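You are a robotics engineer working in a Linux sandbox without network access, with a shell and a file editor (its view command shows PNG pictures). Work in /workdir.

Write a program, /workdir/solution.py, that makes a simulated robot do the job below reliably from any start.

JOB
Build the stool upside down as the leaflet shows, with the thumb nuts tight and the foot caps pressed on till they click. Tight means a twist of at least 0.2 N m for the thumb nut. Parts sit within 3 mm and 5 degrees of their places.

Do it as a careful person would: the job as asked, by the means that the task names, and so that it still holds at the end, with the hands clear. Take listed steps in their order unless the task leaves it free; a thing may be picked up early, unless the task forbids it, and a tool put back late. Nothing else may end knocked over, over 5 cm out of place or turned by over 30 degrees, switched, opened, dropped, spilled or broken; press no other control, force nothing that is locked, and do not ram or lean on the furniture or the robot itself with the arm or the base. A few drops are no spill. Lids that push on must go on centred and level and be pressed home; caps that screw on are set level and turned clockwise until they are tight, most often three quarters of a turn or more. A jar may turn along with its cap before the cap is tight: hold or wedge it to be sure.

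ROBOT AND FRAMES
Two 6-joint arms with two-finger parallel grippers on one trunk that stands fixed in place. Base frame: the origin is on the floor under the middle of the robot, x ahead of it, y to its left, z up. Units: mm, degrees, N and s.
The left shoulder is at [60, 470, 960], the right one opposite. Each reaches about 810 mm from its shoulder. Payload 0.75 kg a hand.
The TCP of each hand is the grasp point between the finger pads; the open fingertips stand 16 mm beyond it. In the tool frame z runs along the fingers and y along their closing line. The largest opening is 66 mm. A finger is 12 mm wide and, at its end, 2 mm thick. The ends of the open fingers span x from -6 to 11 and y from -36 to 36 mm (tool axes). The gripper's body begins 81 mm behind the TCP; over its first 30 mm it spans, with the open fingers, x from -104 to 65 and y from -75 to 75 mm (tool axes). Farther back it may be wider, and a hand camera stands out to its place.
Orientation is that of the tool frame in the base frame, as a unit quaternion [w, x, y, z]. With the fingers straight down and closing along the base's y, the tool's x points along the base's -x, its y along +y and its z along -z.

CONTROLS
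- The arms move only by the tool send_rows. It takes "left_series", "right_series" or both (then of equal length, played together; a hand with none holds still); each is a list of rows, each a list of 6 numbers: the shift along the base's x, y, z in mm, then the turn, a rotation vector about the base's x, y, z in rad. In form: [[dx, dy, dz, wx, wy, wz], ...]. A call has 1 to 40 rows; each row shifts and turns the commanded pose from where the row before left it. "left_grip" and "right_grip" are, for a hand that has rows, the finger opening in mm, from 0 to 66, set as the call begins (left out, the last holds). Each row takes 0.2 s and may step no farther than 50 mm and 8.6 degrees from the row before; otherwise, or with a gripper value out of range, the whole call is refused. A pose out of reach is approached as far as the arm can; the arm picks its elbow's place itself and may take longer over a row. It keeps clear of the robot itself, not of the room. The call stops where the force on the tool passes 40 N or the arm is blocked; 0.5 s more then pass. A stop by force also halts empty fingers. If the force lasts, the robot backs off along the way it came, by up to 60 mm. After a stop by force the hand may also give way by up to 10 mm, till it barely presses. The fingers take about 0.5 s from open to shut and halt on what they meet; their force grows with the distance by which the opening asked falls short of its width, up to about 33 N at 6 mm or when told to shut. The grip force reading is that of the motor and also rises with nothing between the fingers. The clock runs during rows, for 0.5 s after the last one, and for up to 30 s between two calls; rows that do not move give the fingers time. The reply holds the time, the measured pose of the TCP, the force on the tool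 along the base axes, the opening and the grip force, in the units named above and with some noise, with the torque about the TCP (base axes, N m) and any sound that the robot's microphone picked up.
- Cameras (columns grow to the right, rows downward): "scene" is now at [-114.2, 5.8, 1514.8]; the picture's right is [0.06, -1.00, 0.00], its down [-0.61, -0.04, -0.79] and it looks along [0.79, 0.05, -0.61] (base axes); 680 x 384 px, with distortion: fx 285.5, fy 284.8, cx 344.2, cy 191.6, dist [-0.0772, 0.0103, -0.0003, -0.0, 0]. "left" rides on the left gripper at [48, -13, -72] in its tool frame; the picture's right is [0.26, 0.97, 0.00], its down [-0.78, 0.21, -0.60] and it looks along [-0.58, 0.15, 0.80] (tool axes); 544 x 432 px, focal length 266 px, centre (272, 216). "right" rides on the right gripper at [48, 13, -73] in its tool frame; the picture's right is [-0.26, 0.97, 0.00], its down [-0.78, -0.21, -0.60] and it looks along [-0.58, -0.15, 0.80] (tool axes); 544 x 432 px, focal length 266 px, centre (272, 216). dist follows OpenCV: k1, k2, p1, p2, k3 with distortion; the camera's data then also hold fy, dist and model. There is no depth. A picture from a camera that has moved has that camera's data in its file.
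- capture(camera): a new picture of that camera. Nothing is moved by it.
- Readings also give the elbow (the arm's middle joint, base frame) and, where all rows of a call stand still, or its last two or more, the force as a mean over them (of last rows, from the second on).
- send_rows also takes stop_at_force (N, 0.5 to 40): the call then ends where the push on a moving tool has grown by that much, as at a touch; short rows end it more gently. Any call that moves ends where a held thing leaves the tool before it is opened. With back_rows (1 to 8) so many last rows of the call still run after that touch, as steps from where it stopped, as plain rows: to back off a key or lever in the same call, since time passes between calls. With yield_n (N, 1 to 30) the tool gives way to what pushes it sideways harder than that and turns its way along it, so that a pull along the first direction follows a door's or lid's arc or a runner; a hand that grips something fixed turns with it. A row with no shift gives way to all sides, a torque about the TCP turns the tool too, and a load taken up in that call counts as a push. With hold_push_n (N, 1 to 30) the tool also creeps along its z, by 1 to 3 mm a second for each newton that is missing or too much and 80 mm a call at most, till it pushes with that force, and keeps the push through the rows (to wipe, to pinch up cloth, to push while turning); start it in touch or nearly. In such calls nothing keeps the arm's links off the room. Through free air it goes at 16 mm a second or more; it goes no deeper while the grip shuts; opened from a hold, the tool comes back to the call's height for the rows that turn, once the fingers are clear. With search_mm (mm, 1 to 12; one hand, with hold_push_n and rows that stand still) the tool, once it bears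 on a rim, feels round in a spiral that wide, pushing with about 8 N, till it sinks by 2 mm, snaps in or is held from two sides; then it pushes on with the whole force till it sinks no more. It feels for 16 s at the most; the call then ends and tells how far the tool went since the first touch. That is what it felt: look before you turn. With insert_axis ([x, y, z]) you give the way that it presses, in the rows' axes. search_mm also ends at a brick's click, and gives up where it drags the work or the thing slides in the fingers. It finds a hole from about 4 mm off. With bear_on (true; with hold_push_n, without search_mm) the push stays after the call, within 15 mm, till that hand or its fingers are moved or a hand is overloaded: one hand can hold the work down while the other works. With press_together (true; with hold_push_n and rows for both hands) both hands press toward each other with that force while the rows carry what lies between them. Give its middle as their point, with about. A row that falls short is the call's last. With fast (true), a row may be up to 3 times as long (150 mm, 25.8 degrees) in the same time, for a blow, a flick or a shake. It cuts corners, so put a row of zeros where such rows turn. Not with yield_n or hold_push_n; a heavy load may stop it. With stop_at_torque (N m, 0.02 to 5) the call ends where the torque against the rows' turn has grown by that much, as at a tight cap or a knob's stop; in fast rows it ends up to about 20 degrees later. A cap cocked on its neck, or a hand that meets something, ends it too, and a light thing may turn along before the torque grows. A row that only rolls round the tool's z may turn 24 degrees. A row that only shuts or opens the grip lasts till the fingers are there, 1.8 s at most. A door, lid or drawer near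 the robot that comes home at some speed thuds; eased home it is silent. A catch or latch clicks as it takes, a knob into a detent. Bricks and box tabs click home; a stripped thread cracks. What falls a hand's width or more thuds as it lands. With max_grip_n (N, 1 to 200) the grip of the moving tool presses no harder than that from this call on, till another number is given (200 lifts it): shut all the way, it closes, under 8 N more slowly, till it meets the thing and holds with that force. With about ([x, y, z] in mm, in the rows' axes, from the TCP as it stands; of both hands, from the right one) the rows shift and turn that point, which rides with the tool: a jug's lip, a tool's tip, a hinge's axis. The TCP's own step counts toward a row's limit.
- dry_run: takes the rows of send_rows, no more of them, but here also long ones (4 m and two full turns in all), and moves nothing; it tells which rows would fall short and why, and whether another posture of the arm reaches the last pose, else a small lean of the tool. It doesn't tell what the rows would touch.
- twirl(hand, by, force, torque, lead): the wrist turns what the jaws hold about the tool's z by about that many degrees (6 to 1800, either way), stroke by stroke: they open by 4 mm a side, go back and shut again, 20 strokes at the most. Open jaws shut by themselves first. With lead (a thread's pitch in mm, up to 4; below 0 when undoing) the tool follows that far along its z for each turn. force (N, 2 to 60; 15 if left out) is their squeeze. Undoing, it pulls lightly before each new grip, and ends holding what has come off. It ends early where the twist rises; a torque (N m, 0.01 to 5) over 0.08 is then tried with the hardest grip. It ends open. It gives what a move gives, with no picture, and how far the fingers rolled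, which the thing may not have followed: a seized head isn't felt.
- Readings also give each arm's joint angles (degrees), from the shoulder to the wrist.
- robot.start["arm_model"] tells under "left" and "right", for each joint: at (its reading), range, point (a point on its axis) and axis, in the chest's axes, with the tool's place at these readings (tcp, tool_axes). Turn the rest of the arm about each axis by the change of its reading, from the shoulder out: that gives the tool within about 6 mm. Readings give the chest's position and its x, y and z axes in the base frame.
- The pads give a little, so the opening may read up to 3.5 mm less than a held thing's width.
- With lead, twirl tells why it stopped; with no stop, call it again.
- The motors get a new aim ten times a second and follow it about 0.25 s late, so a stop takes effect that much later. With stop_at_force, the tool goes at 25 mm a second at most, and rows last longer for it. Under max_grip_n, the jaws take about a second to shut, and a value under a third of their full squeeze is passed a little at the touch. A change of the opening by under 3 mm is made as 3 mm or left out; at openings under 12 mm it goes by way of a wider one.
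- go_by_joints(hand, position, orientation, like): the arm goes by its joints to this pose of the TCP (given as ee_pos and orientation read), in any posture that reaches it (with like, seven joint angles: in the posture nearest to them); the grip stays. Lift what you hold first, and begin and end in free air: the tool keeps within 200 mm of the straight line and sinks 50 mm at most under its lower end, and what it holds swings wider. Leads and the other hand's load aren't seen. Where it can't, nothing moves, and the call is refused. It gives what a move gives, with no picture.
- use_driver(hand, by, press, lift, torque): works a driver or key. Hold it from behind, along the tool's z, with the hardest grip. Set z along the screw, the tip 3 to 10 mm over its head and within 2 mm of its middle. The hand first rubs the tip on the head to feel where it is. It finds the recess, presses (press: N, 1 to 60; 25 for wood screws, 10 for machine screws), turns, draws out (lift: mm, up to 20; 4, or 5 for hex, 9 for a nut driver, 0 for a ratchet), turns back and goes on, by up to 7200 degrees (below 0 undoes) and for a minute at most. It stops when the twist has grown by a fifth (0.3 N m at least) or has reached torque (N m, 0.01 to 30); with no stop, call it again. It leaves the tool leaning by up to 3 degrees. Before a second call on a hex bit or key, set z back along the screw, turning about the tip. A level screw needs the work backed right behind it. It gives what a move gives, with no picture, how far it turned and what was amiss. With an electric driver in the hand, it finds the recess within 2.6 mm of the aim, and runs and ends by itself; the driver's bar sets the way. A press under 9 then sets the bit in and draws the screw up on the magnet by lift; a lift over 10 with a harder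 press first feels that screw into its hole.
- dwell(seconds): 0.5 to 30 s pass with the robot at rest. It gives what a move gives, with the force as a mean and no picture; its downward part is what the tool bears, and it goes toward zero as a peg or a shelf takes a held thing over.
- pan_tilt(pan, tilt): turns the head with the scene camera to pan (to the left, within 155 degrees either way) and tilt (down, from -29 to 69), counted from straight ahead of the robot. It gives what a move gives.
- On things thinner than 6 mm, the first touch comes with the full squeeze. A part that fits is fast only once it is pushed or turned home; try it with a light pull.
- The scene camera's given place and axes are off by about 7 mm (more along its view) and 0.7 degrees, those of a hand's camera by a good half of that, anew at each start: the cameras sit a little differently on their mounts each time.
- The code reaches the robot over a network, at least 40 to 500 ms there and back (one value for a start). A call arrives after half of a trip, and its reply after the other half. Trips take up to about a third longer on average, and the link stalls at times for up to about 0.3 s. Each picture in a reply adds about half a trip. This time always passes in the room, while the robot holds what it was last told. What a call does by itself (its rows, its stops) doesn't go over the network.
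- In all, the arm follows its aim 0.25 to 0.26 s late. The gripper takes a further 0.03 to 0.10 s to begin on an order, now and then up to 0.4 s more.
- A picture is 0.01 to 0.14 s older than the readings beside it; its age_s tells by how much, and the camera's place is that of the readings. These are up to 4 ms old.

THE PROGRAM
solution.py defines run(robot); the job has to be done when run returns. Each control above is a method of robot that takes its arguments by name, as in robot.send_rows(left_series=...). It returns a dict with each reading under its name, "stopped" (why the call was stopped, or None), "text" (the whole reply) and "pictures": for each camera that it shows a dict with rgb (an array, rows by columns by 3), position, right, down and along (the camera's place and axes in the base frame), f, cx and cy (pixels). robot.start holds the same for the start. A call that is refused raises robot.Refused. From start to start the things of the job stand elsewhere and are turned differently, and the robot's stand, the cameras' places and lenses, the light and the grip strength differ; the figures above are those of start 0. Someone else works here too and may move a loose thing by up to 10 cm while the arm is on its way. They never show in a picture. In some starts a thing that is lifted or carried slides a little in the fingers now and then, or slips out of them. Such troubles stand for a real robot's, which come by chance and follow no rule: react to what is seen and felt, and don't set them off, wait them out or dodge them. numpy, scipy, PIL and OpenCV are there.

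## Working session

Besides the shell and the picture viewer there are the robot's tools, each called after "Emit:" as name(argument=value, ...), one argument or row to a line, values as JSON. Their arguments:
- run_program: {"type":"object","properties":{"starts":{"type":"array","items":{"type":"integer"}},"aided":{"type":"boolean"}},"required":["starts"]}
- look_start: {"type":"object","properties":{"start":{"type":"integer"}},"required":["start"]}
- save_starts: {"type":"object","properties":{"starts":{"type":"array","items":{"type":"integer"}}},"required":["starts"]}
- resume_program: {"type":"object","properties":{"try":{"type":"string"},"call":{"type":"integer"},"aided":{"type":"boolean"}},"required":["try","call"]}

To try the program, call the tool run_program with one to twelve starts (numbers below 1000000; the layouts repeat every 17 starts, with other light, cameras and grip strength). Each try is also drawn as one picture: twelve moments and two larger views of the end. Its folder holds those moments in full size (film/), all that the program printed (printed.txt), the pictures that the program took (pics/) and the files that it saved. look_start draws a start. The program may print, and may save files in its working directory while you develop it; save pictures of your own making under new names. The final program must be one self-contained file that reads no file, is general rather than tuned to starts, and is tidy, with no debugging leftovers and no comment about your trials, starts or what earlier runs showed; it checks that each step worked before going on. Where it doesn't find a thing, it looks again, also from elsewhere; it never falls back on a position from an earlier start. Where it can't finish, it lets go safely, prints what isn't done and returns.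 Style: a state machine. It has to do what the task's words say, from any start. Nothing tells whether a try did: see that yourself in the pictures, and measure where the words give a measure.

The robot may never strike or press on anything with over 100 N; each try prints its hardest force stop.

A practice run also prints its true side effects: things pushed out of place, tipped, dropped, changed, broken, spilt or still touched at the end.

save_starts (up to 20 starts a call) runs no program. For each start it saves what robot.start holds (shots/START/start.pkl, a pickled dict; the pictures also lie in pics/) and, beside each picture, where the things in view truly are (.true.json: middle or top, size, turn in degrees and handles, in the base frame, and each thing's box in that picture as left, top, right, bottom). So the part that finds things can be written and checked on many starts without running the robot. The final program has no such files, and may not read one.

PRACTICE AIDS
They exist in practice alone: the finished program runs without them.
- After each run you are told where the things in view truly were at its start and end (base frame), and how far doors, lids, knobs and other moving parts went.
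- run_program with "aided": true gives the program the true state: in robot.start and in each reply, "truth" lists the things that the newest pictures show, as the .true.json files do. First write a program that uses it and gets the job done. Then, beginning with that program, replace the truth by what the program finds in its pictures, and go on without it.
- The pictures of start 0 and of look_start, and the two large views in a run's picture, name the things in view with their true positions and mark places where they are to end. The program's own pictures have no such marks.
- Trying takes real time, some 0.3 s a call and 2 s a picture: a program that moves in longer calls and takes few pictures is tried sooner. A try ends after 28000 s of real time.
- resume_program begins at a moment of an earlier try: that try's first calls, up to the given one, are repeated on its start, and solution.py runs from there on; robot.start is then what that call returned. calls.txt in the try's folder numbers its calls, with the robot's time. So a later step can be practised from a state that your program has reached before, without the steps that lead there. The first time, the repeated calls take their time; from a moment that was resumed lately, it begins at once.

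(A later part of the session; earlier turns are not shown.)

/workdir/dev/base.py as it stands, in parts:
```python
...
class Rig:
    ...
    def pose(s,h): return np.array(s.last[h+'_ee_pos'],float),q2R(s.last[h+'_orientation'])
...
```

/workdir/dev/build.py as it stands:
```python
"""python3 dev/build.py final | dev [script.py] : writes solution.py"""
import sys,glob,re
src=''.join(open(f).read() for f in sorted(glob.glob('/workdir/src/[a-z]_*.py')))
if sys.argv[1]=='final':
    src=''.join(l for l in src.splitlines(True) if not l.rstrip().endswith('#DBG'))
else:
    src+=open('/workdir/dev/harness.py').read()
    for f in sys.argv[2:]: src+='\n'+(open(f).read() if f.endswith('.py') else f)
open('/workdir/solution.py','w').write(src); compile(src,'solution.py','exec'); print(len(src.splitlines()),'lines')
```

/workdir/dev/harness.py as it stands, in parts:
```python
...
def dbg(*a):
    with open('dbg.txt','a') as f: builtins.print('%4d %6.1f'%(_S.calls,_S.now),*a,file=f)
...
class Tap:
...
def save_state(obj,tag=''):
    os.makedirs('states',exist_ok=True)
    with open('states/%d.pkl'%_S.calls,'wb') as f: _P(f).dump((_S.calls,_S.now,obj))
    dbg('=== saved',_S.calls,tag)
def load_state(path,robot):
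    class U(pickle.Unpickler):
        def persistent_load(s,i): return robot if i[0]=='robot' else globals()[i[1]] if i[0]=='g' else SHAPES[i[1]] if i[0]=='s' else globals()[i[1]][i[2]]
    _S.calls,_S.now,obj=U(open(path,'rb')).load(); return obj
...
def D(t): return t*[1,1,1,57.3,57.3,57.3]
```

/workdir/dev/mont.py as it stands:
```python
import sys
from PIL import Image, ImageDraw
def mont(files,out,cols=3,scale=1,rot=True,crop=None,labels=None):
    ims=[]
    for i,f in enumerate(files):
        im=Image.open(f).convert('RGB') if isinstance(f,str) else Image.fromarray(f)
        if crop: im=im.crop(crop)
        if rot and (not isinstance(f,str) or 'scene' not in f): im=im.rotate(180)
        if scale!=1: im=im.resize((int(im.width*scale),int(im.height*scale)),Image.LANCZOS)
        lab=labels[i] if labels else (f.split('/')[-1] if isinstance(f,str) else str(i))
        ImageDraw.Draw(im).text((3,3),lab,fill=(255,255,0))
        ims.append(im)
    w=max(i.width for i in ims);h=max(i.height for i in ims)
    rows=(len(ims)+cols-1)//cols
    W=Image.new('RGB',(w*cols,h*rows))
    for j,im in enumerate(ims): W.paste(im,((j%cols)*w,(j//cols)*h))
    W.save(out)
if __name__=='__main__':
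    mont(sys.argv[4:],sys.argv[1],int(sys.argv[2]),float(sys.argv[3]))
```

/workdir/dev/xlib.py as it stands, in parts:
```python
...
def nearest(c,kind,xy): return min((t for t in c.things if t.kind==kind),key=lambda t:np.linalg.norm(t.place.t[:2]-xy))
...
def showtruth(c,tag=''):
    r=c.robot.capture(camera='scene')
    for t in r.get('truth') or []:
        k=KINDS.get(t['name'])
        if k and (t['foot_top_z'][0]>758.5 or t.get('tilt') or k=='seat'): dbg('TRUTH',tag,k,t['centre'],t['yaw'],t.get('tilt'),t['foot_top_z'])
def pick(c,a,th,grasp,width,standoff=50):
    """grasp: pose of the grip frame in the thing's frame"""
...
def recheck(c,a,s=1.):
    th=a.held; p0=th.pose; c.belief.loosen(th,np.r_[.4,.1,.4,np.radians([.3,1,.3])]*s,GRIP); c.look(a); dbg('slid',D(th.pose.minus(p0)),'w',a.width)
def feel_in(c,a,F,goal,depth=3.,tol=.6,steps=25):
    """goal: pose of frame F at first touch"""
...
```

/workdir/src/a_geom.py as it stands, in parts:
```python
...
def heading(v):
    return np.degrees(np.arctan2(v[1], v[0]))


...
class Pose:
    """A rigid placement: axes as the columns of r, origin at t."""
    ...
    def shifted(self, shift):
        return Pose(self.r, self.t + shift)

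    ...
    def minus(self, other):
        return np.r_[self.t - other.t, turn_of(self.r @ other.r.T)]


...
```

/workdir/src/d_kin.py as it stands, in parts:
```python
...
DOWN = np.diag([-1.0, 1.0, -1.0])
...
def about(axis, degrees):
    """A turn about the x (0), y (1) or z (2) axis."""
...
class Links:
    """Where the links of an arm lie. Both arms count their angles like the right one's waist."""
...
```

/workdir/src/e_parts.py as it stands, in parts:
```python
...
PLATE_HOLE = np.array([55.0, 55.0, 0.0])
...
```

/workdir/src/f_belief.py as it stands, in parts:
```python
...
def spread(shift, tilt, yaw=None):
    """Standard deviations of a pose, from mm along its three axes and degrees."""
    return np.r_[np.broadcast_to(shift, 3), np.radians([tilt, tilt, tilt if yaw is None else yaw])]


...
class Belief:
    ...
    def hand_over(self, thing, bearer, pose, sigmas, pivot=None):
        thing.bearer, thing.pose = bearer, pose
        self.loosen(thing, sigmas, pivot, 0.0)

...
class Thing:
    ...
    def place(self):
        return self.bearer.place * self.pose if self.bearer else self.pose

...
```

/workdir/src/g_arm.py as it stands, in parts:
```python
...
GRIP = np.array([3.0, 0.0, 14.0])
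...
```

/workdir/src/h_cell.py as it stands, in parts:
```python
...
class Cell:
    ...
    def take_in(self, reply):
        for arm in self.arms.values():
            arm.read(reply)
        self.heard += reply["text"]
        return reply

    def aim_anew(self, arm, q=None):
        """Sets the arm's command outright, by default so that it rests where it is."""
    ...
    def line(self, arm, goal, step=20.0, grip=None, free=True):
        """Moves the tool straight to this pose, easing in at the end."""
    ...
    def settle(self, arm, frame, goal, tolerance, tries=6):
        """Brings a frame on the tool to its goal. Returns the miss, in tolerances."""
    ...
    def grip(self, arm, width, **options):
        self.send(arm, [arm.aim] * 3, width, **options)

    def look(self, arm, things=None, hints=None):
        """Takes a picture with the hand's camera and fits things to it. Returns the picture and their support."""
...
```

```bash
cd /workdir && grep -v "  look" runs/013_start3/dbg.txt | cut -c1-200
```

```text
   0    0.0 mount 0.8809523809523809 [-3.64  0.38  6.99 -0.    0.    0.  ]
   0    0.0 mount 0.9761904761904762 [-3.12 -2.99  0.71  0.    0.   -0.  ]
   3    5.2   follow l 11 miss [-0.17 -0.24 -0.11 -0.12  0.17 -0.15] F [2.5 0.9 1.5] 
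   4    7.0   follow r 5 miss [-0.13 -0.09 -0.23 -0.08  0.04 -0.24] F [3.1 5.8 1.2] 
   6   10.7   follow r 12 miss [-0.04 -0.24  0.04  0.09  0.15  0.11] F [2.7 2.5 0.8] 
   8   14.7   follow r 14 miss [ 0.07  0.24 -0.25 -0.03  0.49 -0.06] F [-3.9 -1.  -1.3] 
  10   16.9   follow r 5 miss [-0.08 -0.02  0.08 -0.3  -0.14 -0.01] F [1.3 0.3 1.9] 
  12   18.4   nudge [-0.52  1.6  -0.05  0.24  0.17 -0.1 ] by [-1.47  3.35  1.2 ] exp [-0.54  1.56 -0.13 -0.01  0.02 -0.07] got [-1.01  3.04 -0.45 -0.08  0.08 -0.17]
  13   19.4   nudge [ 0.49 -1.45  0.4   0.31  0.08  0.07] by [ 1.49 -3.7   0.05] exp [ 0.36 -1.4   0.   -0.01 -0.    0.05] got [ 0.46 -2.87 -0.57  0.    0.05  0.  ]
  14   20.5   nudge [0.03 1.43 0.97 0.31 0.04 0.07] by [-1.27  3.68 -0.43] exp [ 0.04  1.39  0.01  0.03 -0.1  -0.05] got [-0.76  2.37 -0.   -0.    0.02  0.01]
  15   23.1   follow r 9 miss [-0.1   0.07 -0.17  0.06  0.31 -0.16] F [1.1 0.2 1.4] 
  17   24.6   nudge [ 0.1   0.74 -0.47 -0.07 -0.19 -0.1 ] by [-0.2   2.19  0.03] exp [-0.25  0.62 -0.41 -0.01  0.05 -0.01] got [-0.33  0.17 -1.87 -0.1   0.27 -0.1 ]
  18   25.6   follow r 1 miss [ 0.05  0.01 -0.05 -0.02 -0.29  0.1 ] F [ 3.5  0.3 -0.2] 
  18   25.6   joints [ 0.44  0.57  1.41  0.03 -0.46  0.01] got [ 1.68  1.22  1.49  0.1  -0.68 -0.02]
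  19   26.7   nudge [-1.24 -0.65 -0.08 -0.07  0.22  0.02] by [ 2.46 -2.3   3.42] exp [-1.11 -0.59 -0.   -0.09  0.32  0.05] got [-1.89 -0.39  0.38 -0.08  0.47 -0.01]
  20   27.7   nudge [ 0.65 -0.27 -0.46  0.01 -0.25  0.04] by [-1.35 -0.77 -2.51] exp [ 0.68 -0.25  0.01  0.04 -0.15  0.  ] got [ 1.22 -0.79  0.64  0.08 -0.27 -0.02]
  21   28.7   nudge [-0.57  0.52 -1.1  -0.07  0.02  0.06] by [-1.82  2.77 -0.95] exp [-0.51  0.5  -1.04  0.02 -0.04 -0.05] got [ 0.08  0.97  0.27  0.02 -0.21  0.02]
  22   29.8   nudge [-0.65 -0.44 -1.36 -0.08  0.23  0.03] by [-0.65 -0.44 -1.01] exp [-0.78 -0.2  -1.3  -0.01  0.04  0.  ] got [-1.09 -0.46 -0.81 -0.02 -0.02 -0.  ]
  24   31.7 gripped 0.0 22.5 [-0.44 -0.04 -0.07 -0.07 -0.21 -0.09]
  25   31.7 in hand [ 0.17  0.17  0.41 -0.24  0.37 -0.  ]
  26   34.7   follow r 9 miss [ 0.16 -1.65 -0.22  0.05 -0.3   0.32] F [ 0.5  0.6 -1.8] 
  27   34.7 slid [ 0.    0.   -0.   -0.01  0.   -0.  ] w 0.0
  28   42.4   follow r 32 miss [ 0.07 -0.21 -0.6   0.17 -0.05  0.09] F [-2.6 -3.8 -0.8] 
  29   42.4 slid [ 0.  0.  0. -0. -0.  0.] w 0.0
  29   42.4 === saved 29 
  30   44.7   follow r 5 miss [-0.12 -0.12 -0.46 -0.05  0.   -0.14] F [0.4 0.8 0.9] 
  31   44.7 slid [ 0.  0. -0. -0.  0. -0.] w 0.0
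  31   44.7 feel 0 [ 2.7   1.86  9.45  0.45 -0.36  0.04] pent [-0.16 -0.24 -0.91]
  32   46.2   nudge [-2.7  -1.86 -3.38  0.    0.    0.  ] by [-4.65  0.09 -0.78] exp [-2.73 -1.85 -3.45 -0.3   0.19 -0.04] got [-4.05 -3.35 -6.26 -0.52  0.42 -0.13]
  32   46.2 feel 1 [-1.35 -1.49  3.18 -0.07  0.06 -0.09] pent [ 0.34 -0.2   0.03]
  33   47.2   nudge [ 1.35  1.49 -0.87  0.    0.    0.  ] by [ 3.65 -0.01 -4.22] exp [ 1.31  1.44 -1.02  0.19 -0.13  0.1 ] got [ 1.14  2.78  0.06  0.36 -0.29  0.11]
  33   47.2 feel 2 [-0.21  1.29  3.25  0.3  -0.22  0.02] pent [ 0.8  -0.91 -0.97]
  34   48.3   nudge [ 0.21 -1.29 -0.9   0.    0.    0.  ] by [-0.64 -2.64  1.8 ] exp [ 0.28 -1.28 -0.78 -0.11  0.06  0.  ] got [ 0.28 -1.14 -0.71 -0.06  0.09 -0.02]
  34   48.3 feel 3 [ 0.07  0.15  2.54  0.24 -0.14 -0.  ] pent [ 1.   -0.64  0.02]
  35   49.3   nudge [-0.07 -0.15 -6.54  0.    0.    0.  ] by [ 2.48  3.85 -6.04] exp [-0.1  -0.16 -6.26 -0.32  0.21  0.  ] got [ 0.14  0.25 -4.36 -0.14  0.11 -0.  ]
  35   49.3 feel 4 [ 0.22  0.4  -1.82  0.09 -0.03 -0.01] pent [ 0.62 -1.21 -2.05]
  36   50.3   nudge [-0.22 -0.4  -0.95  0.    0.    0.  ] by [-0.02  0.7  -0.3 ] exp [-0.2  -0.34 -1.15 -0.11  0.07  0.  ] got [-0.22  0.05 -1.76 -0.09  0.08  0.  ]
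  36   50.3 feel 5 [ 0.    0.45 -3.58  0.    0.06 -0.01] pent [ 0.61 -0.9  -1.21]
  36   50.3 RESULT True
  37   52.4   follow r 6 miss [-0.14 -0.99 -0.78 -0.    0.49 -0.27] F [-0.6 -0.6 -2.4] 
  38   54.4   follow r 6 miss [ 0.17 -0.08  0.07 -0.15 -0.08  0.21] F [0.7 1.2 1.2] 
  39   54.4 slid [ 0.  0.  0.  0. -0.  0.] w 0.0
  39   54.4 feel 0 [-0.62 -0.15  5.83 -0.05 -0.22  0.05] pent [-0.22 -0.34 -1.21]
  40   55.9   nudge [ 0.62  0.15 -1.93  0.    0.    0.  ] by [ 1.77 -1.7  -3.08] exp [ 0.62  0.19 -1.89  0.09 -0.06  0.01] got [ 1.5   0.02 -3.23  0.04  0.06 -0.02]
  40   55.9 feel 1 [ 0.88 -0.13  2.61 -0.01 -0.16  0.04] pent [-0.62 -0.95 -0.98]
  41   56.9   nudge [-0.88  0.13 -0.64  0.    0.    0.  ] by [-1.83  1.28  3.06] exp [-0.85  0.08 -0.09 -0.05  0.04 -0.03] got [-0.77 -1.05 -0.58 -0.18  0.1   0.01]
  41   56.9 feel 2 [ 0.11 -1.18  2.03 -0.19 -0.06  0.04] pent [-0.53  0.34  0.  ]
  42   58.0   nudge [-0.11  1.18 -0.41  0.    0.    0.  ] by [-0.11  1.03 -3.81] exp [-0.08  1.11 -0.52  0.09 -0.05 -0.01] got [-0.26  0.67 -2.03 -0.04  0.   -0.04]
  42   58.0 feel 3 [-0.16 -0.51  0.   -0.23 -0.06  0.  ] pent [-0.47  0.31  0.  ]
  43   59.0   nudge [ 0.16  0.51 -4.    0.    0.    0.  ] by [2.71 4.36 0.45] exp [ 0.18  0.47 -3.96 -0.36  0.23  0.01] got [ 0.78  0.95 -3.15 -0.33  0.16  0.01]
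  43   59.0 feel 4 [ 0.62  0.43 -3.15 -0.55  0.11  0.01] pent [-0.46  0.31  0.  ]
  43   59.0 RESULT True
  44   61.0   follow r 6 miss [-0.   -1.26 -0.27  0.02  0.02 -0.06] F [1.9 3.  1. ] 
  45   63.1   follow r 6 miss [-0.14  0.22  0.4   0.18 -0.39  0.11] F [-0.2 -0.1  0.9] 
  46   63.1 slid [-0.  0. -0. -0. -0. -0.] w 0.0
  46   63.1 feel 0 [-0.68 -1.58  1.5  -0.11  0.22 -0.28] pent [-0.08 -0.12 -0.43]
  47   64.6   nudge [ 0.68  1.58 -0.3   0.    0.    0.  ] by [2.03 7.53 5.6 ] exp [ 0.72  1.64 -0.46 -0.55  0.36 -0.12] got [ 1.28  2.83  1.75 -0.35  0.31  0.04]
  47   64.6 feel 1 [ 0.6   1.25  3.25 -0.46  0.53 -0.24] pent [-0.5  -0.4  -1.68]
  48   65.6   nudge [-0.6  -1.25 -0.9   0.    0.    0.  ] by [ 0.6 -0.7  2.4] exp [-0.74 -1.15 -0.31 -0.19  0.12 -0.  ] got [-0.04 -0.21  1.78 -0.12  0.03 -0.03]
  48   65.6 feel 2 [ 0.56  1.04  5.03 -0.58  0.56 -0.27] pent [ 0.02 -0.08 -0.13]
  49   66.6   nudge [-0.56 -1.04 -1.61  0.    0.    0.  ] by [-0.16 -4.14  0.14] exp [-0.52 -1.06 -1.68 -0.1   0.06 -0.01] got [ 0.84 -0.24 -0.08  0.02  0.    0.03]
  49   66.6 feel 3 [ 1.4   0.8   4.95 -0.56  0.56 -0.23] pent [-0.85 -1.29 -1.88]
  50   67.7   nudge [-1.4  -0.8  -1.58  0.    0.    0.  ] by [-3.    0.45  1.72] exp [-1.36 -0.8  -1.16 -0.15  0.11 -0.18] got [-2.89 -2.96 -3.48 -0.47  0.28 -0.09]
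  50   67.7 feel 4 [-1.49 -2.15  1.47 -1.03  0.84 -0.33] pent [ 0.05 -0.05  0.  ]
  51   68.7   nudge [ 1.49  2.15 -0.3   0.    0.    0.  ] by [ 0.39  0.85 -4.3 ] exp [ 1.4   2.15 -0.17  0.39 -0.25 -0.02] got [ 0.38  1.63 -0.72  0.32 -0.16  0.01]
  51   68.7 feel 5 [-1.11 -0.53  0.75 -0.71  0.68 -0.32] pent [0.12 0.04 0.03]
  52   69.7   nudge [ 1.11  0.53 -0.3   0.    0.    0.  ] by [ 3.01 -0.92 -1.55] exp [ 1.09  0.51  0.22  0.14 -0.09  0.01] got [ 1.45 -0.82 -0.47  0.01 -0.03  0.06]
  52   69.7 feel 6 [ 0.34 -1.35  0.28 -0.7   0.66 -0.25] pent [0.26 0.4  0.11]
  53   70.8   nudge [-0.34  1.35 -0.3   0.    0.    0.  ] by [-0.49  4.55  0.95] exp [-0.39  1.35 -0.36 -0.01  0.02 -0.16] got [ 0.82  2.11  2.77  0.23 -0.12  0.01]
  53   70.8 feel 7 [ 1.16  0.76  3.06 -0.47  0.54 -0.24] pent [-1.08 -0.29 -2.37]
  54   71.8   nudge [-1.16 -0.76 -0.82  0.    0.    0.  ] by [-3.11 -3.81  3.13] exp [-1.13 -0.76 -1.05 -0.14  0.09 -0.  ] got [-0.99 -0.17 -0.42 -0.11  0.04 -0.09]
  54   71.8 feel 8 [ 0.16  0.58  2.64 -0.58  0.59 -0.33] pent [-0.86 -0.62 -0.81]
  55   72.8   nudge [-0.16 -0.58 -0.66  0.    0.    0.  ] by [ 1.84 -2.43  1.99] exp [-0.23 -0.61 -0.54 -0.07  0.04  0.05] got [-1.24 -1.48 -0.42 -0.27  0.15  0.08]
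  55   72.8 feel 9 [-1.08 -0.89  2.22 -0.85  0.73 -0.25] pent [-0.65 -1.03 -1.01]
  56   73.9   nudge [ 1.08  0.89 -0.49  0.    0.    0.  ] by [-1.67  2.09 -3.49] exp [ 0.83  1.   -0.35  0.22 -0.13 -0.13] got [-0.17  0.41 -0.12  0.07 -0.02  0.01]
  56   73.9 feel 10 [-1.25 -0.48  2.1  -0.78  0.71 -0.24] pent [-0.   -0.27 -1.18]
  57   74.9   nudge [ 1.25  0.48 -0.44  0.    0.    0.  ] by [ 2.85 -1.27 -1.84] exp [ 1.23  0.53 -0.03  0.16 -0.11  0.  ] got [ 1.34  0.67 -0.17  0.19 -0.11 -0.06]
  57   74.9 feel 11 [ 0.09  0.19  1.93 -0.59  0.6  -0.3 ] pent [-0.26 -0.48 -1.34]
  58   76.0   nudge [-0.09 -0.19 -5.93  0.    0.    0.  ] by [-1.39 -0.34 -8.03] exp [-0.14 -0.17 -5.58  0.22 -0.14  0.01] got [ 0.12 -0.01 -5.55  0.27 -0.16 -0.01]
  58   76.0 feel 12 [ 0.21  0.18 -3.62 -0.32  0.44 -0.31] pent [-0.57 -0.87 -1.53]
  58   76.0 RESULT True
  59   78.0   follow r 6 miss [ 0.02 -0.78 -0.33  0.11  0.14 -0.04] F [-1.  0. -2.] 
  60   80.0   follow r 6 miss [ 0.19  0.4  -0.09 -0.03 -0.04  0.09] F [0.7 1.1 1.4] 
  61   80.0 slid [-0.  0.  0. -0.  0. -0.] w 0.0
  61   80.0 feel 0 [-1.82  0.52  2.29 -0.21  0.12  0.12] pent [-0.   -0.34 -0.84]
  62   81.5   nudge [ 1.82 -0.52 -0.51  0.    0.    0.  ] by [ 2.12 -1.47 -1.36] exp [ 1.83 -0.58 -0.48  0.05 -0.04 -0.09] got [ 2.11 -1.65 -1.84 -0.05  0.05 -0.23]
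  62   81.5 feel 1 [ 0.29 -1.14  0.45 -0.26  0.17 -0.11] pent [ 0.11 -0.07 -0.04]
  63   82.5   nudge [-0.29  1.14 -0.3   0.    0.    0.  ] by [-2.24  1.64 -1.4 ] exp [-0.37  0.98 -0.84  0.03 -0.04  0.05] got [-0.61  0.39 -1.46  0.03 -0.   -0.07]
  63   82.5 feel 2 [-0.32 -0.75 -1.02 -0.23  0.17 -0.18] pent [ 0.07 -0.25 -0.51]
  64   83.6   nudge [ 0.32  0.75 -2.98  0.    0.    0.  ] by [ 0.47  0.9  -3.43] exp [ 0.35  0.74 -3.14 -0.05  0.03  0.02] got [ 0.24  0.9  -3.42  0.09 -0.02  0.  ]
  64   83.6 feel 3 [-0.09  0.16 -4.44 -0.14  0.15 -0.18] pent [ 0.05 -0.65 -1.51]
  64   83.6 RESULT True
  64   83.6 === saved 64 
  65   83.6 TRUTH  seat [430.0, 37.0, 761.0] -87.0 0 [740.0, 782.0]
  66   85.0 at [-0.39  0.02  9.29 -0.17  0.12 -0.08] [ 0.07 -0.24 -1.67]
  67   86.2 at [ 0.05  0.13  3.38 -0.15  0.1  -0.09] [ 0.02 -0.2  -1.43]
  68   87.5 at [-0.44 -0.12 -2.78 -0.26  0.18 -0.12] [ 0.12 -0.21 -0.86]
  69   88.7 at [-0.26  0.31 -8.68 -0.17  0.12 -0.11] [ 0.08 -0.23 -1.09]
  69   88.7 === saved 69 
  70   88.7 TRUTH  seat [430.0, 37.0, 761.0] -87.0 0 [740.0, 782.0]
  72   90.3 TRUTH  seat [430.0, 37.0, 761.0] -87.0 0 [740.0, 782.0]
  73   94.0   follow r 13 miss [ 0.03  0.81  0.36 -0.07  0.36  0.22] F [ 0.1 -1.5 -1.6] 
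  74   94.0 TRUTH  seat [430.0, 37.0, 761.0] -87.0 0 [740.0, 782.0]
  75   94.0 [ 0.  0.  0. -0. -0.  0.]
  75   94.0 === saved 75 
```

```bash
cd /workdir && cat > dev/x2.py <<'EOF'
def run(robot):
    robot=Tap(robot); c=load_state('/workdir/runs/008_start3/states/44.pkl',robot); L,R=c.arms['left'],c.arms['right']
    for a in (L,R): a.bias,a.ripple=np.zeros((2,6)); a.load,a.load_at=0,GRIP
    leg=R.held; R.load,R.load_at=6.5,leg.pose((22,22,30))
    hole=Pose(None,PLATE_HOLE); goal=lambda up:c.seat.place*Pose(None,(-70,-70,42+up))
    F=lambda:leg.pose*hole
    for rep,off in enumerate(((0,0),(0,0),(0,0),(2.5,0),(-2,2))):
        c.line(R,goal(25)*F().inv,8)
        c.line(R,goal(4).shifted((*off,0))*F().inv,8); recheck(c,R,.5)
        if rep<3: dbg('RESULT',feel_in(c,R,F(),goal(-.5)))
        else:
            c.settle(R,F(),goal(1.5).shifted((*off,0)),spread((1,1,1.5),1),3); dbg('before',D((R.place*F()).minus(goal(0))))
            c.take_in(robot.send_rows(right_series=[[0.]*6]*5,hold_push_n=5,search_mm=5,insert_axis=[0,0,-1]))
            dbg('after',D((R.place*F()).minus(goal(0))),R.force); recheck(c,R,3); dbg('after',D((R.place*F()).minus(goal(0)))); showtruth(c)
            c.aim_anew(R)
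    save_state(c)
EOF
python3 dev/build.py dev dev/xlib.py dev/x2.py
```

```text
1035 lines
```

Emit:
resume_program(
  try="008_start3",
  call=44,
  aided=true,
)

```text
start 3: the program ran to its end; ended at 130 s after 37 calls; force stops 0; side effects: st leg3 is still touched; picture: runs/014_start3/film.png
truly, at the start (base frame, mm): stool seat middle [430.0, 37.0, 761.0], turned -87.0 degrees; tie strap middle [382.0, 334.0, 756.0], turned -89.0 degrees; tie strap middle [436.0, 335.0, 756.0], turned -89.0 degrees; gold stool leg middle [522.0, 309.0, 829.0], turned 175.0 degrees; washer middle [390.0, -175.0, 759.0], turned -90.0 degrees; gold stool leg middle [681.0, 507.0, 829.0], turned -47.0 degrees; washer middle [390.0, -225.0, 759.0], turned -90.0 degrees; gold stool leg middle [641.0, -288.0, 829.0], turned -15.0 degrees; washer middle [390.0, -275.0, 759.0], turned -90.0 degrees; gold stool leg middle [490.0, -311.0, 829.0], turned 36.0 degrees; washer middle [390.0, -325.0, 759.0], turned -90.0 degrees; thumb nut middle [440.0, -426.0, 748.0], turned 72.0 degrees; foot cap middle [349.0, 544.0, 752.0], turned -31.0 degrees; thumb nut middle [451.0, -176.0, 748.0], turned -174.0 degrees; foot cap middle [460.0, 475.0, 752.0], turned 128.0 degrees; thumb nut middle [354.0, -388.0, 748.0], turned 109.0 degrees
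truly, at the end (base frame, mm): stool seat middle [430.0, 37.0, 761.0], turned -87.0 degrees; tie strap middle [382.0, 334.0, 756.0], turned -89.0 degrees; tie strap middle [436.0, 335.0, 756.0], turned -89.0 degrees; gold stool leg middle [522.0, 309.0, 829.0], turned 175.0 degrees; washer middle [390.0, -175.0, 759.0], turned -90.0 degrees; gold stool leg middle [681.0, 507.0, 829.0], turned -47.0 degrees; washer middle [390.0, -225.0, 759.0], turned -90.0 degrees; gold stool leg middle [641.0, -288.0, 829.0], turned -15.0 degrees; washer middle [390.0, -275.0, 759.0], turned -90.0 degrees; gold stool leg middle [352.0, -51.0, 870.0], turned 6.0 degrees; washer middle [390.0, -325.0, 759.0], turned -90.0 degrees; thumb nut middle [440.0, -426.0, 748.0], turned 72.0 degrees; foot cap middle [349.0, 544.0, 752.0], turned -31.0 degrees; thumb nut middle [451.0, -176.0, 748.0], turned -174.0 degrees; foot cap middle [460.0, 475.0, 752.0], turned 128.0 degrees; thumb nut middle [354.0, -388.0, 748.0], turned 109.0 degrees
```

```bash
cd /workdir && grep -v "  look\|nudge" runs/014_start3/dbg.txt | cut -c1-300
```

```text
  45   59.3   follow r 5 miss [-0.03 -0.26 -0.02 -0.13  0.12  0.36] F [ -0.4   0.5 -10.8] 
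  46   61.1   follow r 5 miss [-0.01  0.    0.12 -0.02 -0.28 -0.11] F [ 0.1  1.2 -4.6] 
  47   61.1 slid [ 0.05 -0.03  0.01  0.01  0.01  0.  ] w 16.0
  47   61.1 feel 0 [ 0.16  0.17  3.94  0.06 -0.13  0.12] pent [-0.33  0.03 -0.49]
  48   62.5 feel 1 [ 0.23  0.45 -3.88 -0.31  0.17  0.15] pent [0.18 0.28 0.08]
  48   62.5 RESULT True
  49   64.5   follow r 6 miss [-0.05 -0.08 -0.33 -0.06  0.17 -0.06] F [-0.1 -0.2 -9.6] 
  50   66.4   follow r 5 miss [ 0.15  0.08  0.19  0.01 -0.37  0.19] F [ 0.   0.4 -6.5] 
  51   66.4 slid [ 0.04 -0.01 -0.01  0.    0.02 -0.01] w 16.0
  51   66.4 feel 0 [-1.31  0.94  2.72  0.08 -0.05  0.02] pent [-0.14 -0.21 -0.75]
  52   67.8 feel 1 [-1.    0.22  0.87 -0.09  0.06 -0.05] pent [ 0.86 -0.53  0.  ]
  53   68.8 feel 2 [-0.99  0.31  0.76 -0.09  0.09  0.24] pent [ 1.8  -0.51  0.15]
  54   69.8 feel 3 [-0.95  0.25  0.73 -0.08  0.1   0.27] pent [ 2.61 -0.84 -0.05]
  55   70.9 feel 4 [-1.08  0.48  1.04 -0.01  0.17  0.38] pent [ 3.21 -0.82 -0.4 ]
  56   71.9 feel 5 [-0.98  0.28  0.53  0.05  0.3   0.53] pent [ 3.21 -0.73 -0.49]
  57   73.0 feel 6 [ 1.97 -0.96  0.02  0.08  0.2   0.38] pent [ 1.14  0.12 -0.25]
  58   74.0 feel 7 [ 0.28 -0.12 -0.2   0.04  0.2  -0.03] pent [0.39 0.57 0.17]
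  59   75.0 feel 8 [-0.07 -0.77 -3.93 -0.36  0.23 -0.28] pent [0.95 1.65 0.44]
  59   75.0 RESULT True
  60   77.1   follow r 6 miss [ 0.07 -0.23 -0.06 -0.03  0.07  0.14] F [ -0.2   0.6 -10.5] 
  61   78.9   follow r 5 miss [ 0.09  0.08  0.29  0.03 -0.53  0.1 ] F [ 0.1  0.3 -5.7] 
  62   78.9 slid [ 0.08  0.14 -0.   -0.06  0.03 -0.04] w 16.0
  62   78.9 feel 0 [-0.76  1.39  3.06  0.24 -0.12  0.1 ] pent [ 0.2  -0.58 -1.08]
  63   80.3 feel 1 [ 0.56 -0.16  1.41  0.11 -0.07  0.11] pent [-0.22 -0.01 -0.11]
  64   81.3 feel 2 [-0.46 -0.7  -4.33  0.1  -0.01 -0.12] pent [0.23 0.35 0.1 ]
  64   81.3 RESULT True
  65   83.4   follow r 6 miss [ 0.09 -0.07 -0.3  -0.04  0.27  0.09] F [  0.2  -0.5 -10.5] 
  66   85.2   follow r 5 miss [-0.09 -0.03  0.37 -0.06 -0.37 -0.18] F [ 0.6  0.6 -6.5] 
  67   85.2 slid [ 0.07  0.03  0.04 -0.01  0.04  0.01] w 16.0
  67   85.2 before [ 2.32 -0.79  2.31  0.03 -0.02  0.16]
  68  103.0     >> send_rows ['the right tool went since the first touch: [-6.1, 3.3, -5.8]']
  68  103.0 after [-6.44  4.19 -6.13 -0.1   0.34  2.4 ] [-5.4 -7.6  1.6]
  69  103.0 slid [-15.97   0.44  -0.77  -0.2   -6.84  -0.05] w 16.0
  69  103.0 after [ 8.63  6.45  1.45  0.64 -6.48  2.46]
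  70  103.0 TRUTH  seat [430.0, 37.0, 761.0] -87.0 0 [740.0, 782.0]
  70  103.0 TRUTH  leg [349.0, -48.0, 870.0] 6.0 7 [776.0, 964.0]
  72  106.5   follow r 6 miss [-0.13  0.26 -0.18  0.09  0.17 -0.36] F [-2.  -3.6 -9.2] 
  73  108.2   follow r 4 miss [ 0.02  0.06 -0.    0.1   0.12 -0.2 ] F [ 0.7  0.6 -6.7] 
  74  108.2 slid [ 0.81 -0.43  0.11  0.19  0.34 -0.03] w 16.0
  75  109.6   follow r 1 miss [-0.11 -0.09  0.18 -0.13 -0.01  0.03] F [ 0.   0.3 -6.8] 
  75  109.6   joints [ 2.64  0.98 -1.44  0.3  -0.52 -0.26] got [ 3.47 -0.86 -1.65 -0.   -0.32 -0.29]
  77  111.6 before [-3.05  2.51  0.25 -0.28  0.09  0.08]
  78  128.6     >> send_rows ['the right tool went since the first touch: [5.7, -5.6, -6.9]']
  78  128.6 after [-1.15  2.59 -5.28  1.28  0.45  2.83] [-2.4 -0.4 -3.8]
  79  128.6 slid [-9.57  4.51 -2.19 -1.82 -4.4  -0.78] w 16.0
  79  128.6 after [ 7.51  8.12  2.05  3.51 -3.92  3.32]
  80  128.6 TRUTH  seat [430.0, 37.0, 761.0] -87.0 0 [740.0, 782.0]
  80  128.6 TRUTH  leg [353.0, -52.0, 870.0] 7.0 5 [775.0, 965.0]
  81  130.1 === saved 81 
```

```bash
cd /workdir && cat >> dev/xlib.py <<'EOF'
def patch(c):
    for a in c.arms.values():
        if not hasattr(a,'ripple'): a.bias,a.ripple=np.zeros((2,6)); a.load,a.load_at=0,GRIP
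    return c,c.arms['left'],c.arms['right']
def yawed(th,a,yaw,t,tilt=0):
    """grasp in the thing's frame whose tool has this world yaw from DOWN"""
    return Pose(th.place.r.T@about(2,yaw)@about(1,-tilt)@DOWN,t)
def let_go(c,a,bearer,pose,width,up=40):
    th=a.held; c.grip(a,width); a.load=0; a.held=None; c.belief.hand_over(th,bearer,pose,spread((1,1,1),1,3))
    c.line(a,a.place.shifted(Z*up),10); c.look(a); dbg('left at',D(th.pose.minus(pose)))
EOF
cat > dev/x2.py <<'EOF'
def run(robot):
    robot=Tap(robot); c,L,R=patch(load_state('/workdir/runs/008_start3/states/9.pkl',robot))
    w=nearest(c,'washer',(390,-225))
    pick(c,R,w,yawed(w,R,60,(0,0,1)),32,30)
    c.line(R,R.place.shifted(Z*40),10); recheck(c,R,2)
    F=lambda:w.pose; goal=lambda up:Pose(w.place.r,c.seat.place((-70,-70,42+up)))
    c.line(R,goal(25)*F().inv,15); recheck(c,R,2)
    c.line(R,goal(5)*F().inv,8); recheck(c,R); save_state(c)
    dbg('RESULT',feel_in(c,R,F(),goal(-.5))); recheck(c,R,2); showtruth(c)
    let_go(c,R,c.seat,Pose(None,(-70,-70,22)),30); showtruth(c); save_state(c)
    n=nearest(c,'nut',(354,-388))
    pick(c,R,n,yawed(n,R,40,(0,0,11))*Pose(None,(2,0,0)),40,30)
    c.line(R,R.place.shifted(Z*60),10); recheck(c,R,2)
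    F=lambda:n.pose; goal=lambda up:Pose(about(2,n.place.yaw),c.seat.place((-70,-70,42+up)))
    c.line(R,goal(25)*F().inv,15); recheck(c,R,2)
    c.line(R,goal(5)*F().inv,8); recheck(c,R); save_state(c)
    dbg('RESULT',feel_in(c,R,F(),goal(-.5),steps=7)); recheck(c,R,2); showtruth(c); save_state(c)
    for k in range(3):
        r=c.take_in(robot.twirl(hand='right',by=360,lead=1)); dbg('q',R.q,D((R.place*F()).minus(goal(0))),R.width); showtruth(c); c.look(R,[c.seat])
EOF
sed -i "s/if k and (t\['foot_top_z'\]\[0\]>758.5 or t.get('tilt') or k=='seat')/if k and (t['foot_top_z'][0]>758.5 or t.get('tilt'))/" dev/xlib.py
python3 dev/build.py dev dev/xlib.py dev/x2.py
```

```text
1048 lines
```

Emit:
resume_program(
  try="008_start3",
  call=9,
  aided=true,
)

```text
start 3: the program ran to its end; ended at 205 s after 60 calls; force stops 0; side effects: st seat is still touched; picture: runs/015_start3/film.png
truly, at the start (base frame, mm): stool seat middle [430.0, 37.0, 761.0], turned -87.0 degrees; tie strap middle [382.0, 334.0, 756.0], turned -89.0 degrees; tie strap middle [436.0, 335.0, 756.0], turned -89.0 degrees; gold stool leg middle [522.0, 309.0, 829.0], turned 175.0 degrees; washer middle [390.0, -175.0, 759.0], turned -90.0 degrees; gold stool leg middle [681.0, 507.0, 829.0], turned -47.0 degrees; washer middle [390.0, -225.0, 759.0], turned -90.0 degrees; gold stool leg middle [641.0, -288.0, 829.0], turned -15.0 degrees; washer middle [390.0, -275.0, 759.0], turned -90.0 degrees; gold stool leg middle [490.0, -311.0, 829.0], turned 36.0 degrees; washer middle [390.0, -325.0, 759.0], turned -90.0 degrees; thumb nut middle [440.0, -426.0, 748.0], turned 72.0 degrees; foot cap middle [349.0, 544.0, 752.0], turned -31.0 degrees; thumb nut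 middle [451.0, -176.0, 748.0], turned -174.0 degrees; foot cap middle [460.0, 475.0, 752.0], turned 128.0 degrees; thumb nut middle [354.0, -388.0, 748.0], turned 109.0 degrees
truly, at the end (base frame, mm): stool seat middle [428.0, 34.0, 761.0], turned -87.0 degrees; tie strap middle [382.0, 334.0, 756.0], turned -89.0 degrees; tie strap middle [436.0, 335.0, 756.0], turned -89.0 degrees; gold stool leg middle [522.0, 309.0, 829.0], turned 175.0 degrees; washer middle [390.0, -175.0, 759.0], turned -90.0 degrees; gold stool leg middle [681.0, 507.0, 829.0], turned -47.0 degrees; washer middle [362.0, -40.0, 763.0], turned -89.0 degrees; gold stool leg middle [641.0, -288.0, 829.0], turned -15.0 degrees; washer middle [390.0, -275.0, 759.0], turned -90.0 degrees; gold stool leg middle [490.0, -311.0, 829.0], turned 36.0 degrees; washer middle [390.0, -325.0, 759.0], turned -90.0 degrees; foot cap middle [349.0, 544.0, 752.0], turned -31.0 degrees; thumb nut middle [451.0, -176.0, 748.0], turned -174.0 degrees; foot cap middle [460.0, 475.0, 752.0], turned 128.0 degrees; thumb nut middle [362.0, -40.0, 783.0], turned 117.0 degrees; foot cap middle [499.0, 536.0, 752.0], turned 66.0 degrees
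```

```bash
cd /workdir && grep -v "  follow\|nudge\|  joints" runs/015_start3/dbg.txt | cut -c1-220
```

```text
  11   19.2   look r [ 0.88  0.16  0.44  0.22  0.02 -0.03] seat 0.79 washer 1.00 leg 0.58 washer 0.96 leg 0.72 nut 0.70
  13   21.5   look r [-0.   -0.   -0.14  0.05 -0.   -0.01] seat 0.74 washer 0.98 washer 0.66 leg 0.77 nut 0.83
  16   24.8   look r [ 0.3  -0.29  0.01 -0.02 -0.    0.03] seat 0.78 washer 0.73 washer 0.78 washer 0.59 leg 0.79 nut 0.65
  18   26.2   look r [-0.08 -0.02 -0.08 -0.01  0.01  0.01] seat 0.75 washer 0.67 washer 0.76 washer 0.67 leg 0.81 nut 0.80
  19   27.9 gripped 18.6 29.1 [-0.16 -0.55 -0.38 -0.17 -0.2  -0.12]
  20   27.9   look r [ 0.05  0.21 -0.06 -0.    0.    0.02] seat 0.70 washer 0.93 washer 0.70 leg 0.79 nut 0.65
  20   27.9 in hand [-0.41 -0.3   0.98  0.14  0.51 -0.15]
  22   30.6   look r [-0.15  0.32 -0.26  0.07  0.07 -0.06] seat 0.72 washer 0.91 washer 0.77 leg 0.74 nut 0.80
  22   30.6 slid [-0.17 -0.07  0.73  0.64  0.81 -0.03] w 18.6
  24   35.6   look r [ 0.22  0.01  1.28  0.01 -0.04 -0.06] seat 0.74 washer 0.85
  24   35.6 slid [-0.22 -0.05  0.36  0.76 -0.51  0.05] w 18.6
  26   37.7   look r [ 0.1  -0.09  0.03 -0.03 -0.03 -0.01] seat 0.75 washer 0.83
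  26   37.7 slid [-0.08  0.02  0.07 -0.23 -0.18  0.06] w 18.6
  26   37.7 === saved 26 
  26   37.7 feel 0 [ 0.61 -0.29  4.82 -0.   -0.   -0.  ] pent [-0.21 -0.22 -0.23]
  27   39.1 feel 1 [-0.32 -0.34  2.71 -0.14  0.09 -0.06] pent [0.04 0.1  0.  ]
  28   40.1 feel 2 [ 0.03  0.71 -3.15  0.08 -0.09 -0.03] pent [-0.29 -0.42 -1.47]
  28   40.1 RESULT True
  29   40.1   look r [-0.02  0.09 -0.02  0.   -0.03  0.01] seat 0.67 washer 0.98
  29   40.1 slid [-0.03 -0.01 -0.09 -0.27  1.24 -0.04] w 18.6
  30   40.1 TRUTH  washer [363.0, -37.0, 782.0] -90.0 2 [780.0, 783.0]
  33   44.4   look r [-0.23  0.26 -0.07 -0.02  0.04 -0.  ] seat 0.65 washer 0.94
  33   44.4 left at [ 0.58  0.16 -0.48 -0.    0.44  0.26]
  34   44.4 TRUTH  washer [364.0, -37.0, 763.0] -89.0 0 [762.0, 764.0]
  34   44.4 === saved 34 
  36   49.0   look r [-0.01  0.79 -0.22  0.14  0.07  0.01] leg 0.76 leg 0.64 washer 0.89 nut 0.54 nut 0.77
  38   51.2   look r [ 0.07 -0.25 -0.01  0.02 -0.01  0.03] leg 0.77 leg 0.67 washer 0.81 nut 0.59
  42   55.5   look r [-0.5  -0.24  0.14 -0.05  0.08  0.07] leg 0.74 leg 0.61 washer 0.72 nut 0.45
  49   62.0   look r [-0.08 -0.22 -0.14 -0.02  0.03 -0.01] leg 0.64 leg 0.67 washer 0.67 nut 0.53
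  50   63.8 gripped 25.1 28.4 [-0.37 -0.44  0.04 -0.12  0.01  0.  ]
  51   63.8   look r [ 0.   -0.01  0.04 -0.01  0.    0.01] leg 0.72 leg 0.70 nut 0.50
  51   63.8 in hand [-1.79 -0.03 -0.08 -0.43 -1.57 -0.05]
  53   67.0   look r [-0.15  0.19  0.08  0.04  0.   -0.02] leg 0.75 leg 0.69 nut 0.49
  53   67.0 slid [-0.29  0.12  0.23 -0.55 -0.88  0.05] w 25.1
  55   75.4   look r [ 0.13  0.01  0.15 -0.01 -0.08  0.01] seat 0.62 washer 0.75 washer 0.76 nut 0.67 nut 0.83
  55   75.4 slid [-0.06  0.02 -0.62  0.01 -1.39  0.09] w 25.1
  57   77.5   look r [-0.01  0.17  0.12  0.   -0.01 -0.02] seat 0.68 nut 0.44 nut 0.82
  57   77.5 slid [ 0.06  0.04 -0.16 -0.08 -0.15  0.01] w 25.1
  57   77.5 === saved 57 
  57   77.5 feel 0 [-0.2  -0.21  3.91  0.11 -0.05 -0.  ] pent [0.26 0.39 0.15]
  58   78.9 feel 1 [ 0.25  0.17 -3.91 -0.06 -0.   -0.05] pent [ 0.17  0.64 -0.03]
  58   78.9 RESULT True
  59   78.9   look r [-0.03 -0.04  0.01 -0.01 -0.02 -0.03] seat 0.65 nut 0.77
  59   78.9 slid [-0.62  0.04 -0.32  0.   -3.88 -0.24] w 25.1
  60   78.9 TRUTH  washer [364.0, -37.0, 763.0] -89.0 0 [762.0, 764.0]
  60   78.9 TRUTH  nut [364.0, -37.0, 786.0] 110.0 0 [778.0, 795.0]
  60   78.9 === saved 60 
  61  122.5     >> twirl ['fingers rolled: 360.0', 'strokes: 6']
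  61  122.5 q [55.73 47.99 65.12 -0.07 68.67 14.9 ] [-0.74 -0.68 -7.68  2.47 -2.81 -0.04] 39.1
  62  122.5 TRUTH  washer [364.0, -38.0, 763.0] -89.0 0 [762.0, 764.0]
  62  122.5 TRUTH  nut [363.0, -38.0, 785.0] 111.0 0 [777.0, 794.0]
  63  122.5   look r [ 0.41  0.6  -0.09  0.01 -0.04  0.  ] seat 0.70
  64  163.7     >> twirl ['fingers rolled: 360.0', 'strokes: 4']
  64  163.7 q [55.72 48.39 65.18 -0.09 68.04 23.22] [  0.52   0.26 -12.     1.83  -3.78  -0.03] 66.1
  65  163.7 TRUTH  washer [363.0, -38.0, 763.0] -89.0 0 [762.0, 764.0]
  65  163.7 TRUTH  nut [362.0, -38.0, 784.0] 114.0 0 [776.0, 793.0]
  66  163.7   look r [ 0.58  0.39  0.15  0.01 -0.02  0.01] seat 0.63
  67  204.4     >> twirl ['fingers rolled: 360.0', 'strokes: 4']
  67  204.4 q [55.92 49.   66.92 -0.76 65.81 22.89] [ -0.73  -3.09 -26.06   1.46  -4.17  -0.02] 65.7
  68  204.4 TRUTH  washer [362.0, -40.0, 763.0] -89.0 0 [762.0, 764.0]
  68  204.4 TRUTH  nut [362.0, -40.0, 783.0] 117.0 0 [775.0, 792.0]
  69  204.4   look r [ 0.06  0.66  0.31 -0.01 -0.03  0.08] seat 0.36
```

```bash
cd /workdir
ls runs/015_start3/looks; python3 dev/mont.py v/a.png 3 0.42 runs/015_start3/looks/00{18,22,29,51,59,63}.jpg
```

```text
0011.jpg
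0013.jpg
0016.jpg
0018.jpg
0020.jpg
0022.jpg
0024.jpg
0026.jpg
0029.jpg
0033.jpg
0036.jpg
0038.jpg
0042.jpg
0049.jpg
0051.jpg
0053.jpg
0055.jpg
0057.jpg
0059.jpg
0063.jpg
0066.jpg
0069.jpg
```

View /workdir/v/a.png

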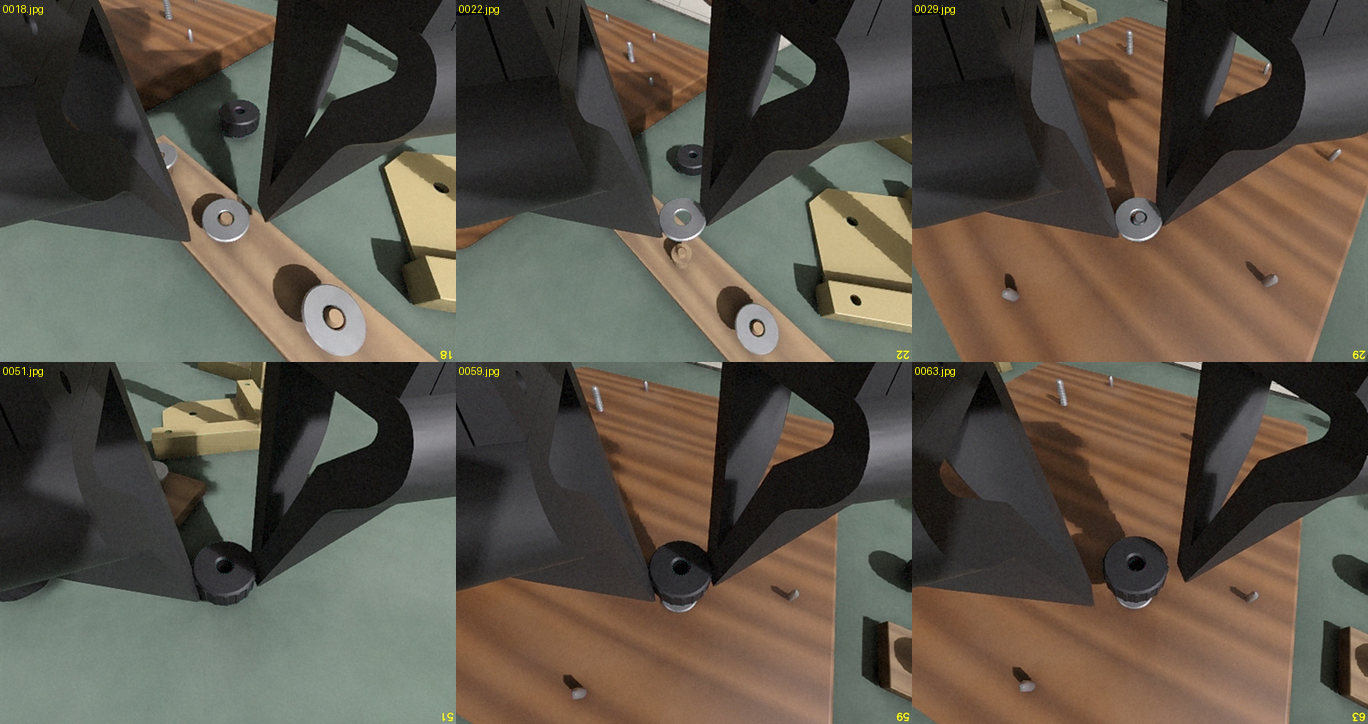

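```bash
cd /workdir && cat >> dev/xlib.py <<'EOF'
def roll(c,a,deg,grip,wait=3,step=22.,**kw):
    n=int(abs(deg)/step)+1; ax=Links(a.shoulder,a.aim).tool.r[:,2]
    rows=[[0.]*6]*wait+[[0.,0.,0.,*(ax*np.radians(deg/n)).tolist()]]*n
    q6=a.q[5]; r=c.take_in(c.robot.send_rows(**{a.name+'_series':rows,a.name+'_grip':grip},**kw)); a.aim=a.aim+[0,0,0,0,0,deg]
    dbg('roll',deg,'got %.1f'%(a.q[5]-q6),'e6 %.2f'%(a.q[5]-a.aim[5]),'w',a.width,a.squeeze,'Tz %.2f'%(np.array(r[a.name+'_wrist_torque'])@ax),'F',a.force,'at',a.place((0,0,14)),r['stopped'] or '')
    return r
def nut_truth(c):
    r=c.robot.capture(camera='scene'); s=[t for t in r['truth'] if t['name']=='stool seat'][0]
    for t in r['truth']:
        if t['name']=='thumb nut' and t['foot_top_z'][0]>750: dbg('TRUTH nut',t['centre'],t['yaw'],t['tilt'],t['foot_top_z'],'seat',s['centre'],s['yaw']); return t
EOF
cat > dev/x2.py <<'EOF'
def run(robot):
    robot=Tap(robot); c,L,R=patch(load_state('/workdir/runs/015_start3/states/60.pkl',robot))
    n=R.held; R.held=None; P=Pose(None,(-70,-70,38))
    for k in range(2):
        roll(c,R,100,0,0 if k==0 else 3); roll(c,R,-100,36,2); nut_truth(c)
    c.belief.hand_over(n,c.seat,P,spread((.3,.3,1),.5,1))
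    A=Pose(None,(0,0,14))
    for tilt,mid,force in ((0,0,200),(10,90,200),(10,0,200),(20,90,200),(20,0,200),(20,90,10),(28,90,10),(28,0,10)):
        dbg('CASE',tilt,mid,force)
        az=heading(n.place.t-R.shoulder)
        goal=lambda:Pose(about(2,az)@about(1,-tilt)@DOWN@about(2,mid-50),n.place((0,0,11)))
        c.grip(R,44); c.line(R,R.place.shifted(Z*25)); c.line(R,goal().shifted(Z*25)*A.inv); c.look(R); c.line(R,goal()*A.inv,8); c.look(R); dbg('nut',n.pose.t)
        c.settle(R,A,goal(),spread((1,1,1),1.5),3); nut_truth(c)
        for k in range(3):
            roll(c,R,100,0,4,max_grip_n=force); roll(c,R,-100,38,2); nut_truth(c)
    save_state(c)
EOF
python3 dev/build.py dev dev/xlib.py dev/x2.py
```

```text
1055 lines
```

Emit:
resume_program(
  try="015_start3",
  call=60,
  aided=true,
)

```text
start 3: the program ran to its end; ended at 330 s after 148 calls; force stops 0; side effects: st nut2 is still touched; picture: runs/016_start3/film.png
truly, at the start (base frame, mm): stool seat middle [430.0, 37.0, 761.0], turned -87.0 degrees; tie strap middle [382.0, 334.0, 756.0], turned -89.0 degrees; tie strap middle [436.0, 335.0, 756.0], turned -89.0 degrees; gold stool leg middle [522.0, 309.0, 829.0], turned 175.0 degrees; washer middle [390.0, -175.0, 759.0], turned -90.0 degrees; gold stool leg middle [681.0, 507.0, 829.0], turned -47.0 degrees; washer middle [390.0, -225.0, 759.0], turned -90.0 degrees; gold stool leg middle [641.0, -288.0, 829.0], turned -15.0 degrees; washer middle [390.0, -275.0, 759.0], turned -90.0 degrees; gold stool leg middle [490.0, -311.0, 829.0], turned 36.0 degrees; washer middle [390.0, -325.0, 759.0], turned -90.0 degrees; thumb nut middle [440.0, -426.0, 748.0], turned 72.0 degrees; foot cap middle [349.0, 544.0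, 752.0], turned -31.0 degrees; thumb nut middle [451.0, -176.0, 748.0], turned -174.0 degrees; foot cap middle [460.0, 475.0, 752.0], turned 128.0 degrees; thumb nut middle [354.0, -388.0, 748.0], turned 109.0 degrees
truly, at the end (base frame, mm): stool seat middle [433.0, 51.0, 761.0], turned -89.0 degrees; tie strap middle [382.0, 334.0, 756.0], turned -89.0 degrees; tie strap middle [436.0, 335.0, 756.0], turned -89.0 degrees; gold stool leg middle [522.0, 309.0, 829.0], turned 175.0 degrees; washer middle [390.0, -175.0, 759.0], turned -90.0 degrees; gold stool leg middle [681.0, 507.0, 829.0], turned -47.0 degrees; washer middle [365.0, -21.0, 763.0], turned -91.0 degrees; gold stool leg middle [641.0, -288.0, 829.0], turned -15.0 degrees; washer middle [390.0, -275.0, 759.0], turned -90.0 degrees; gold stool leg middle [490.0, -311.0, 829.0], turned 36.0 degrees; washer middle [390.0, -325.0, 759.0], turned -90.0 degrees; thumb nut middle [440.0, -426.0, 748.0], turned 72.0 degrees; foot cap middle [349.0, 544.0, 752.0], turned -31.0 degrees; foot cap middle [460.0, 475.0, 752.0], turned 128.0 degrees; thumb nut middle [364.0, -20.0, 780.0], turned 119.0 degrees; foot cap middle [499.0, 536.0, 752.0], turned 66.0 degrees
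```

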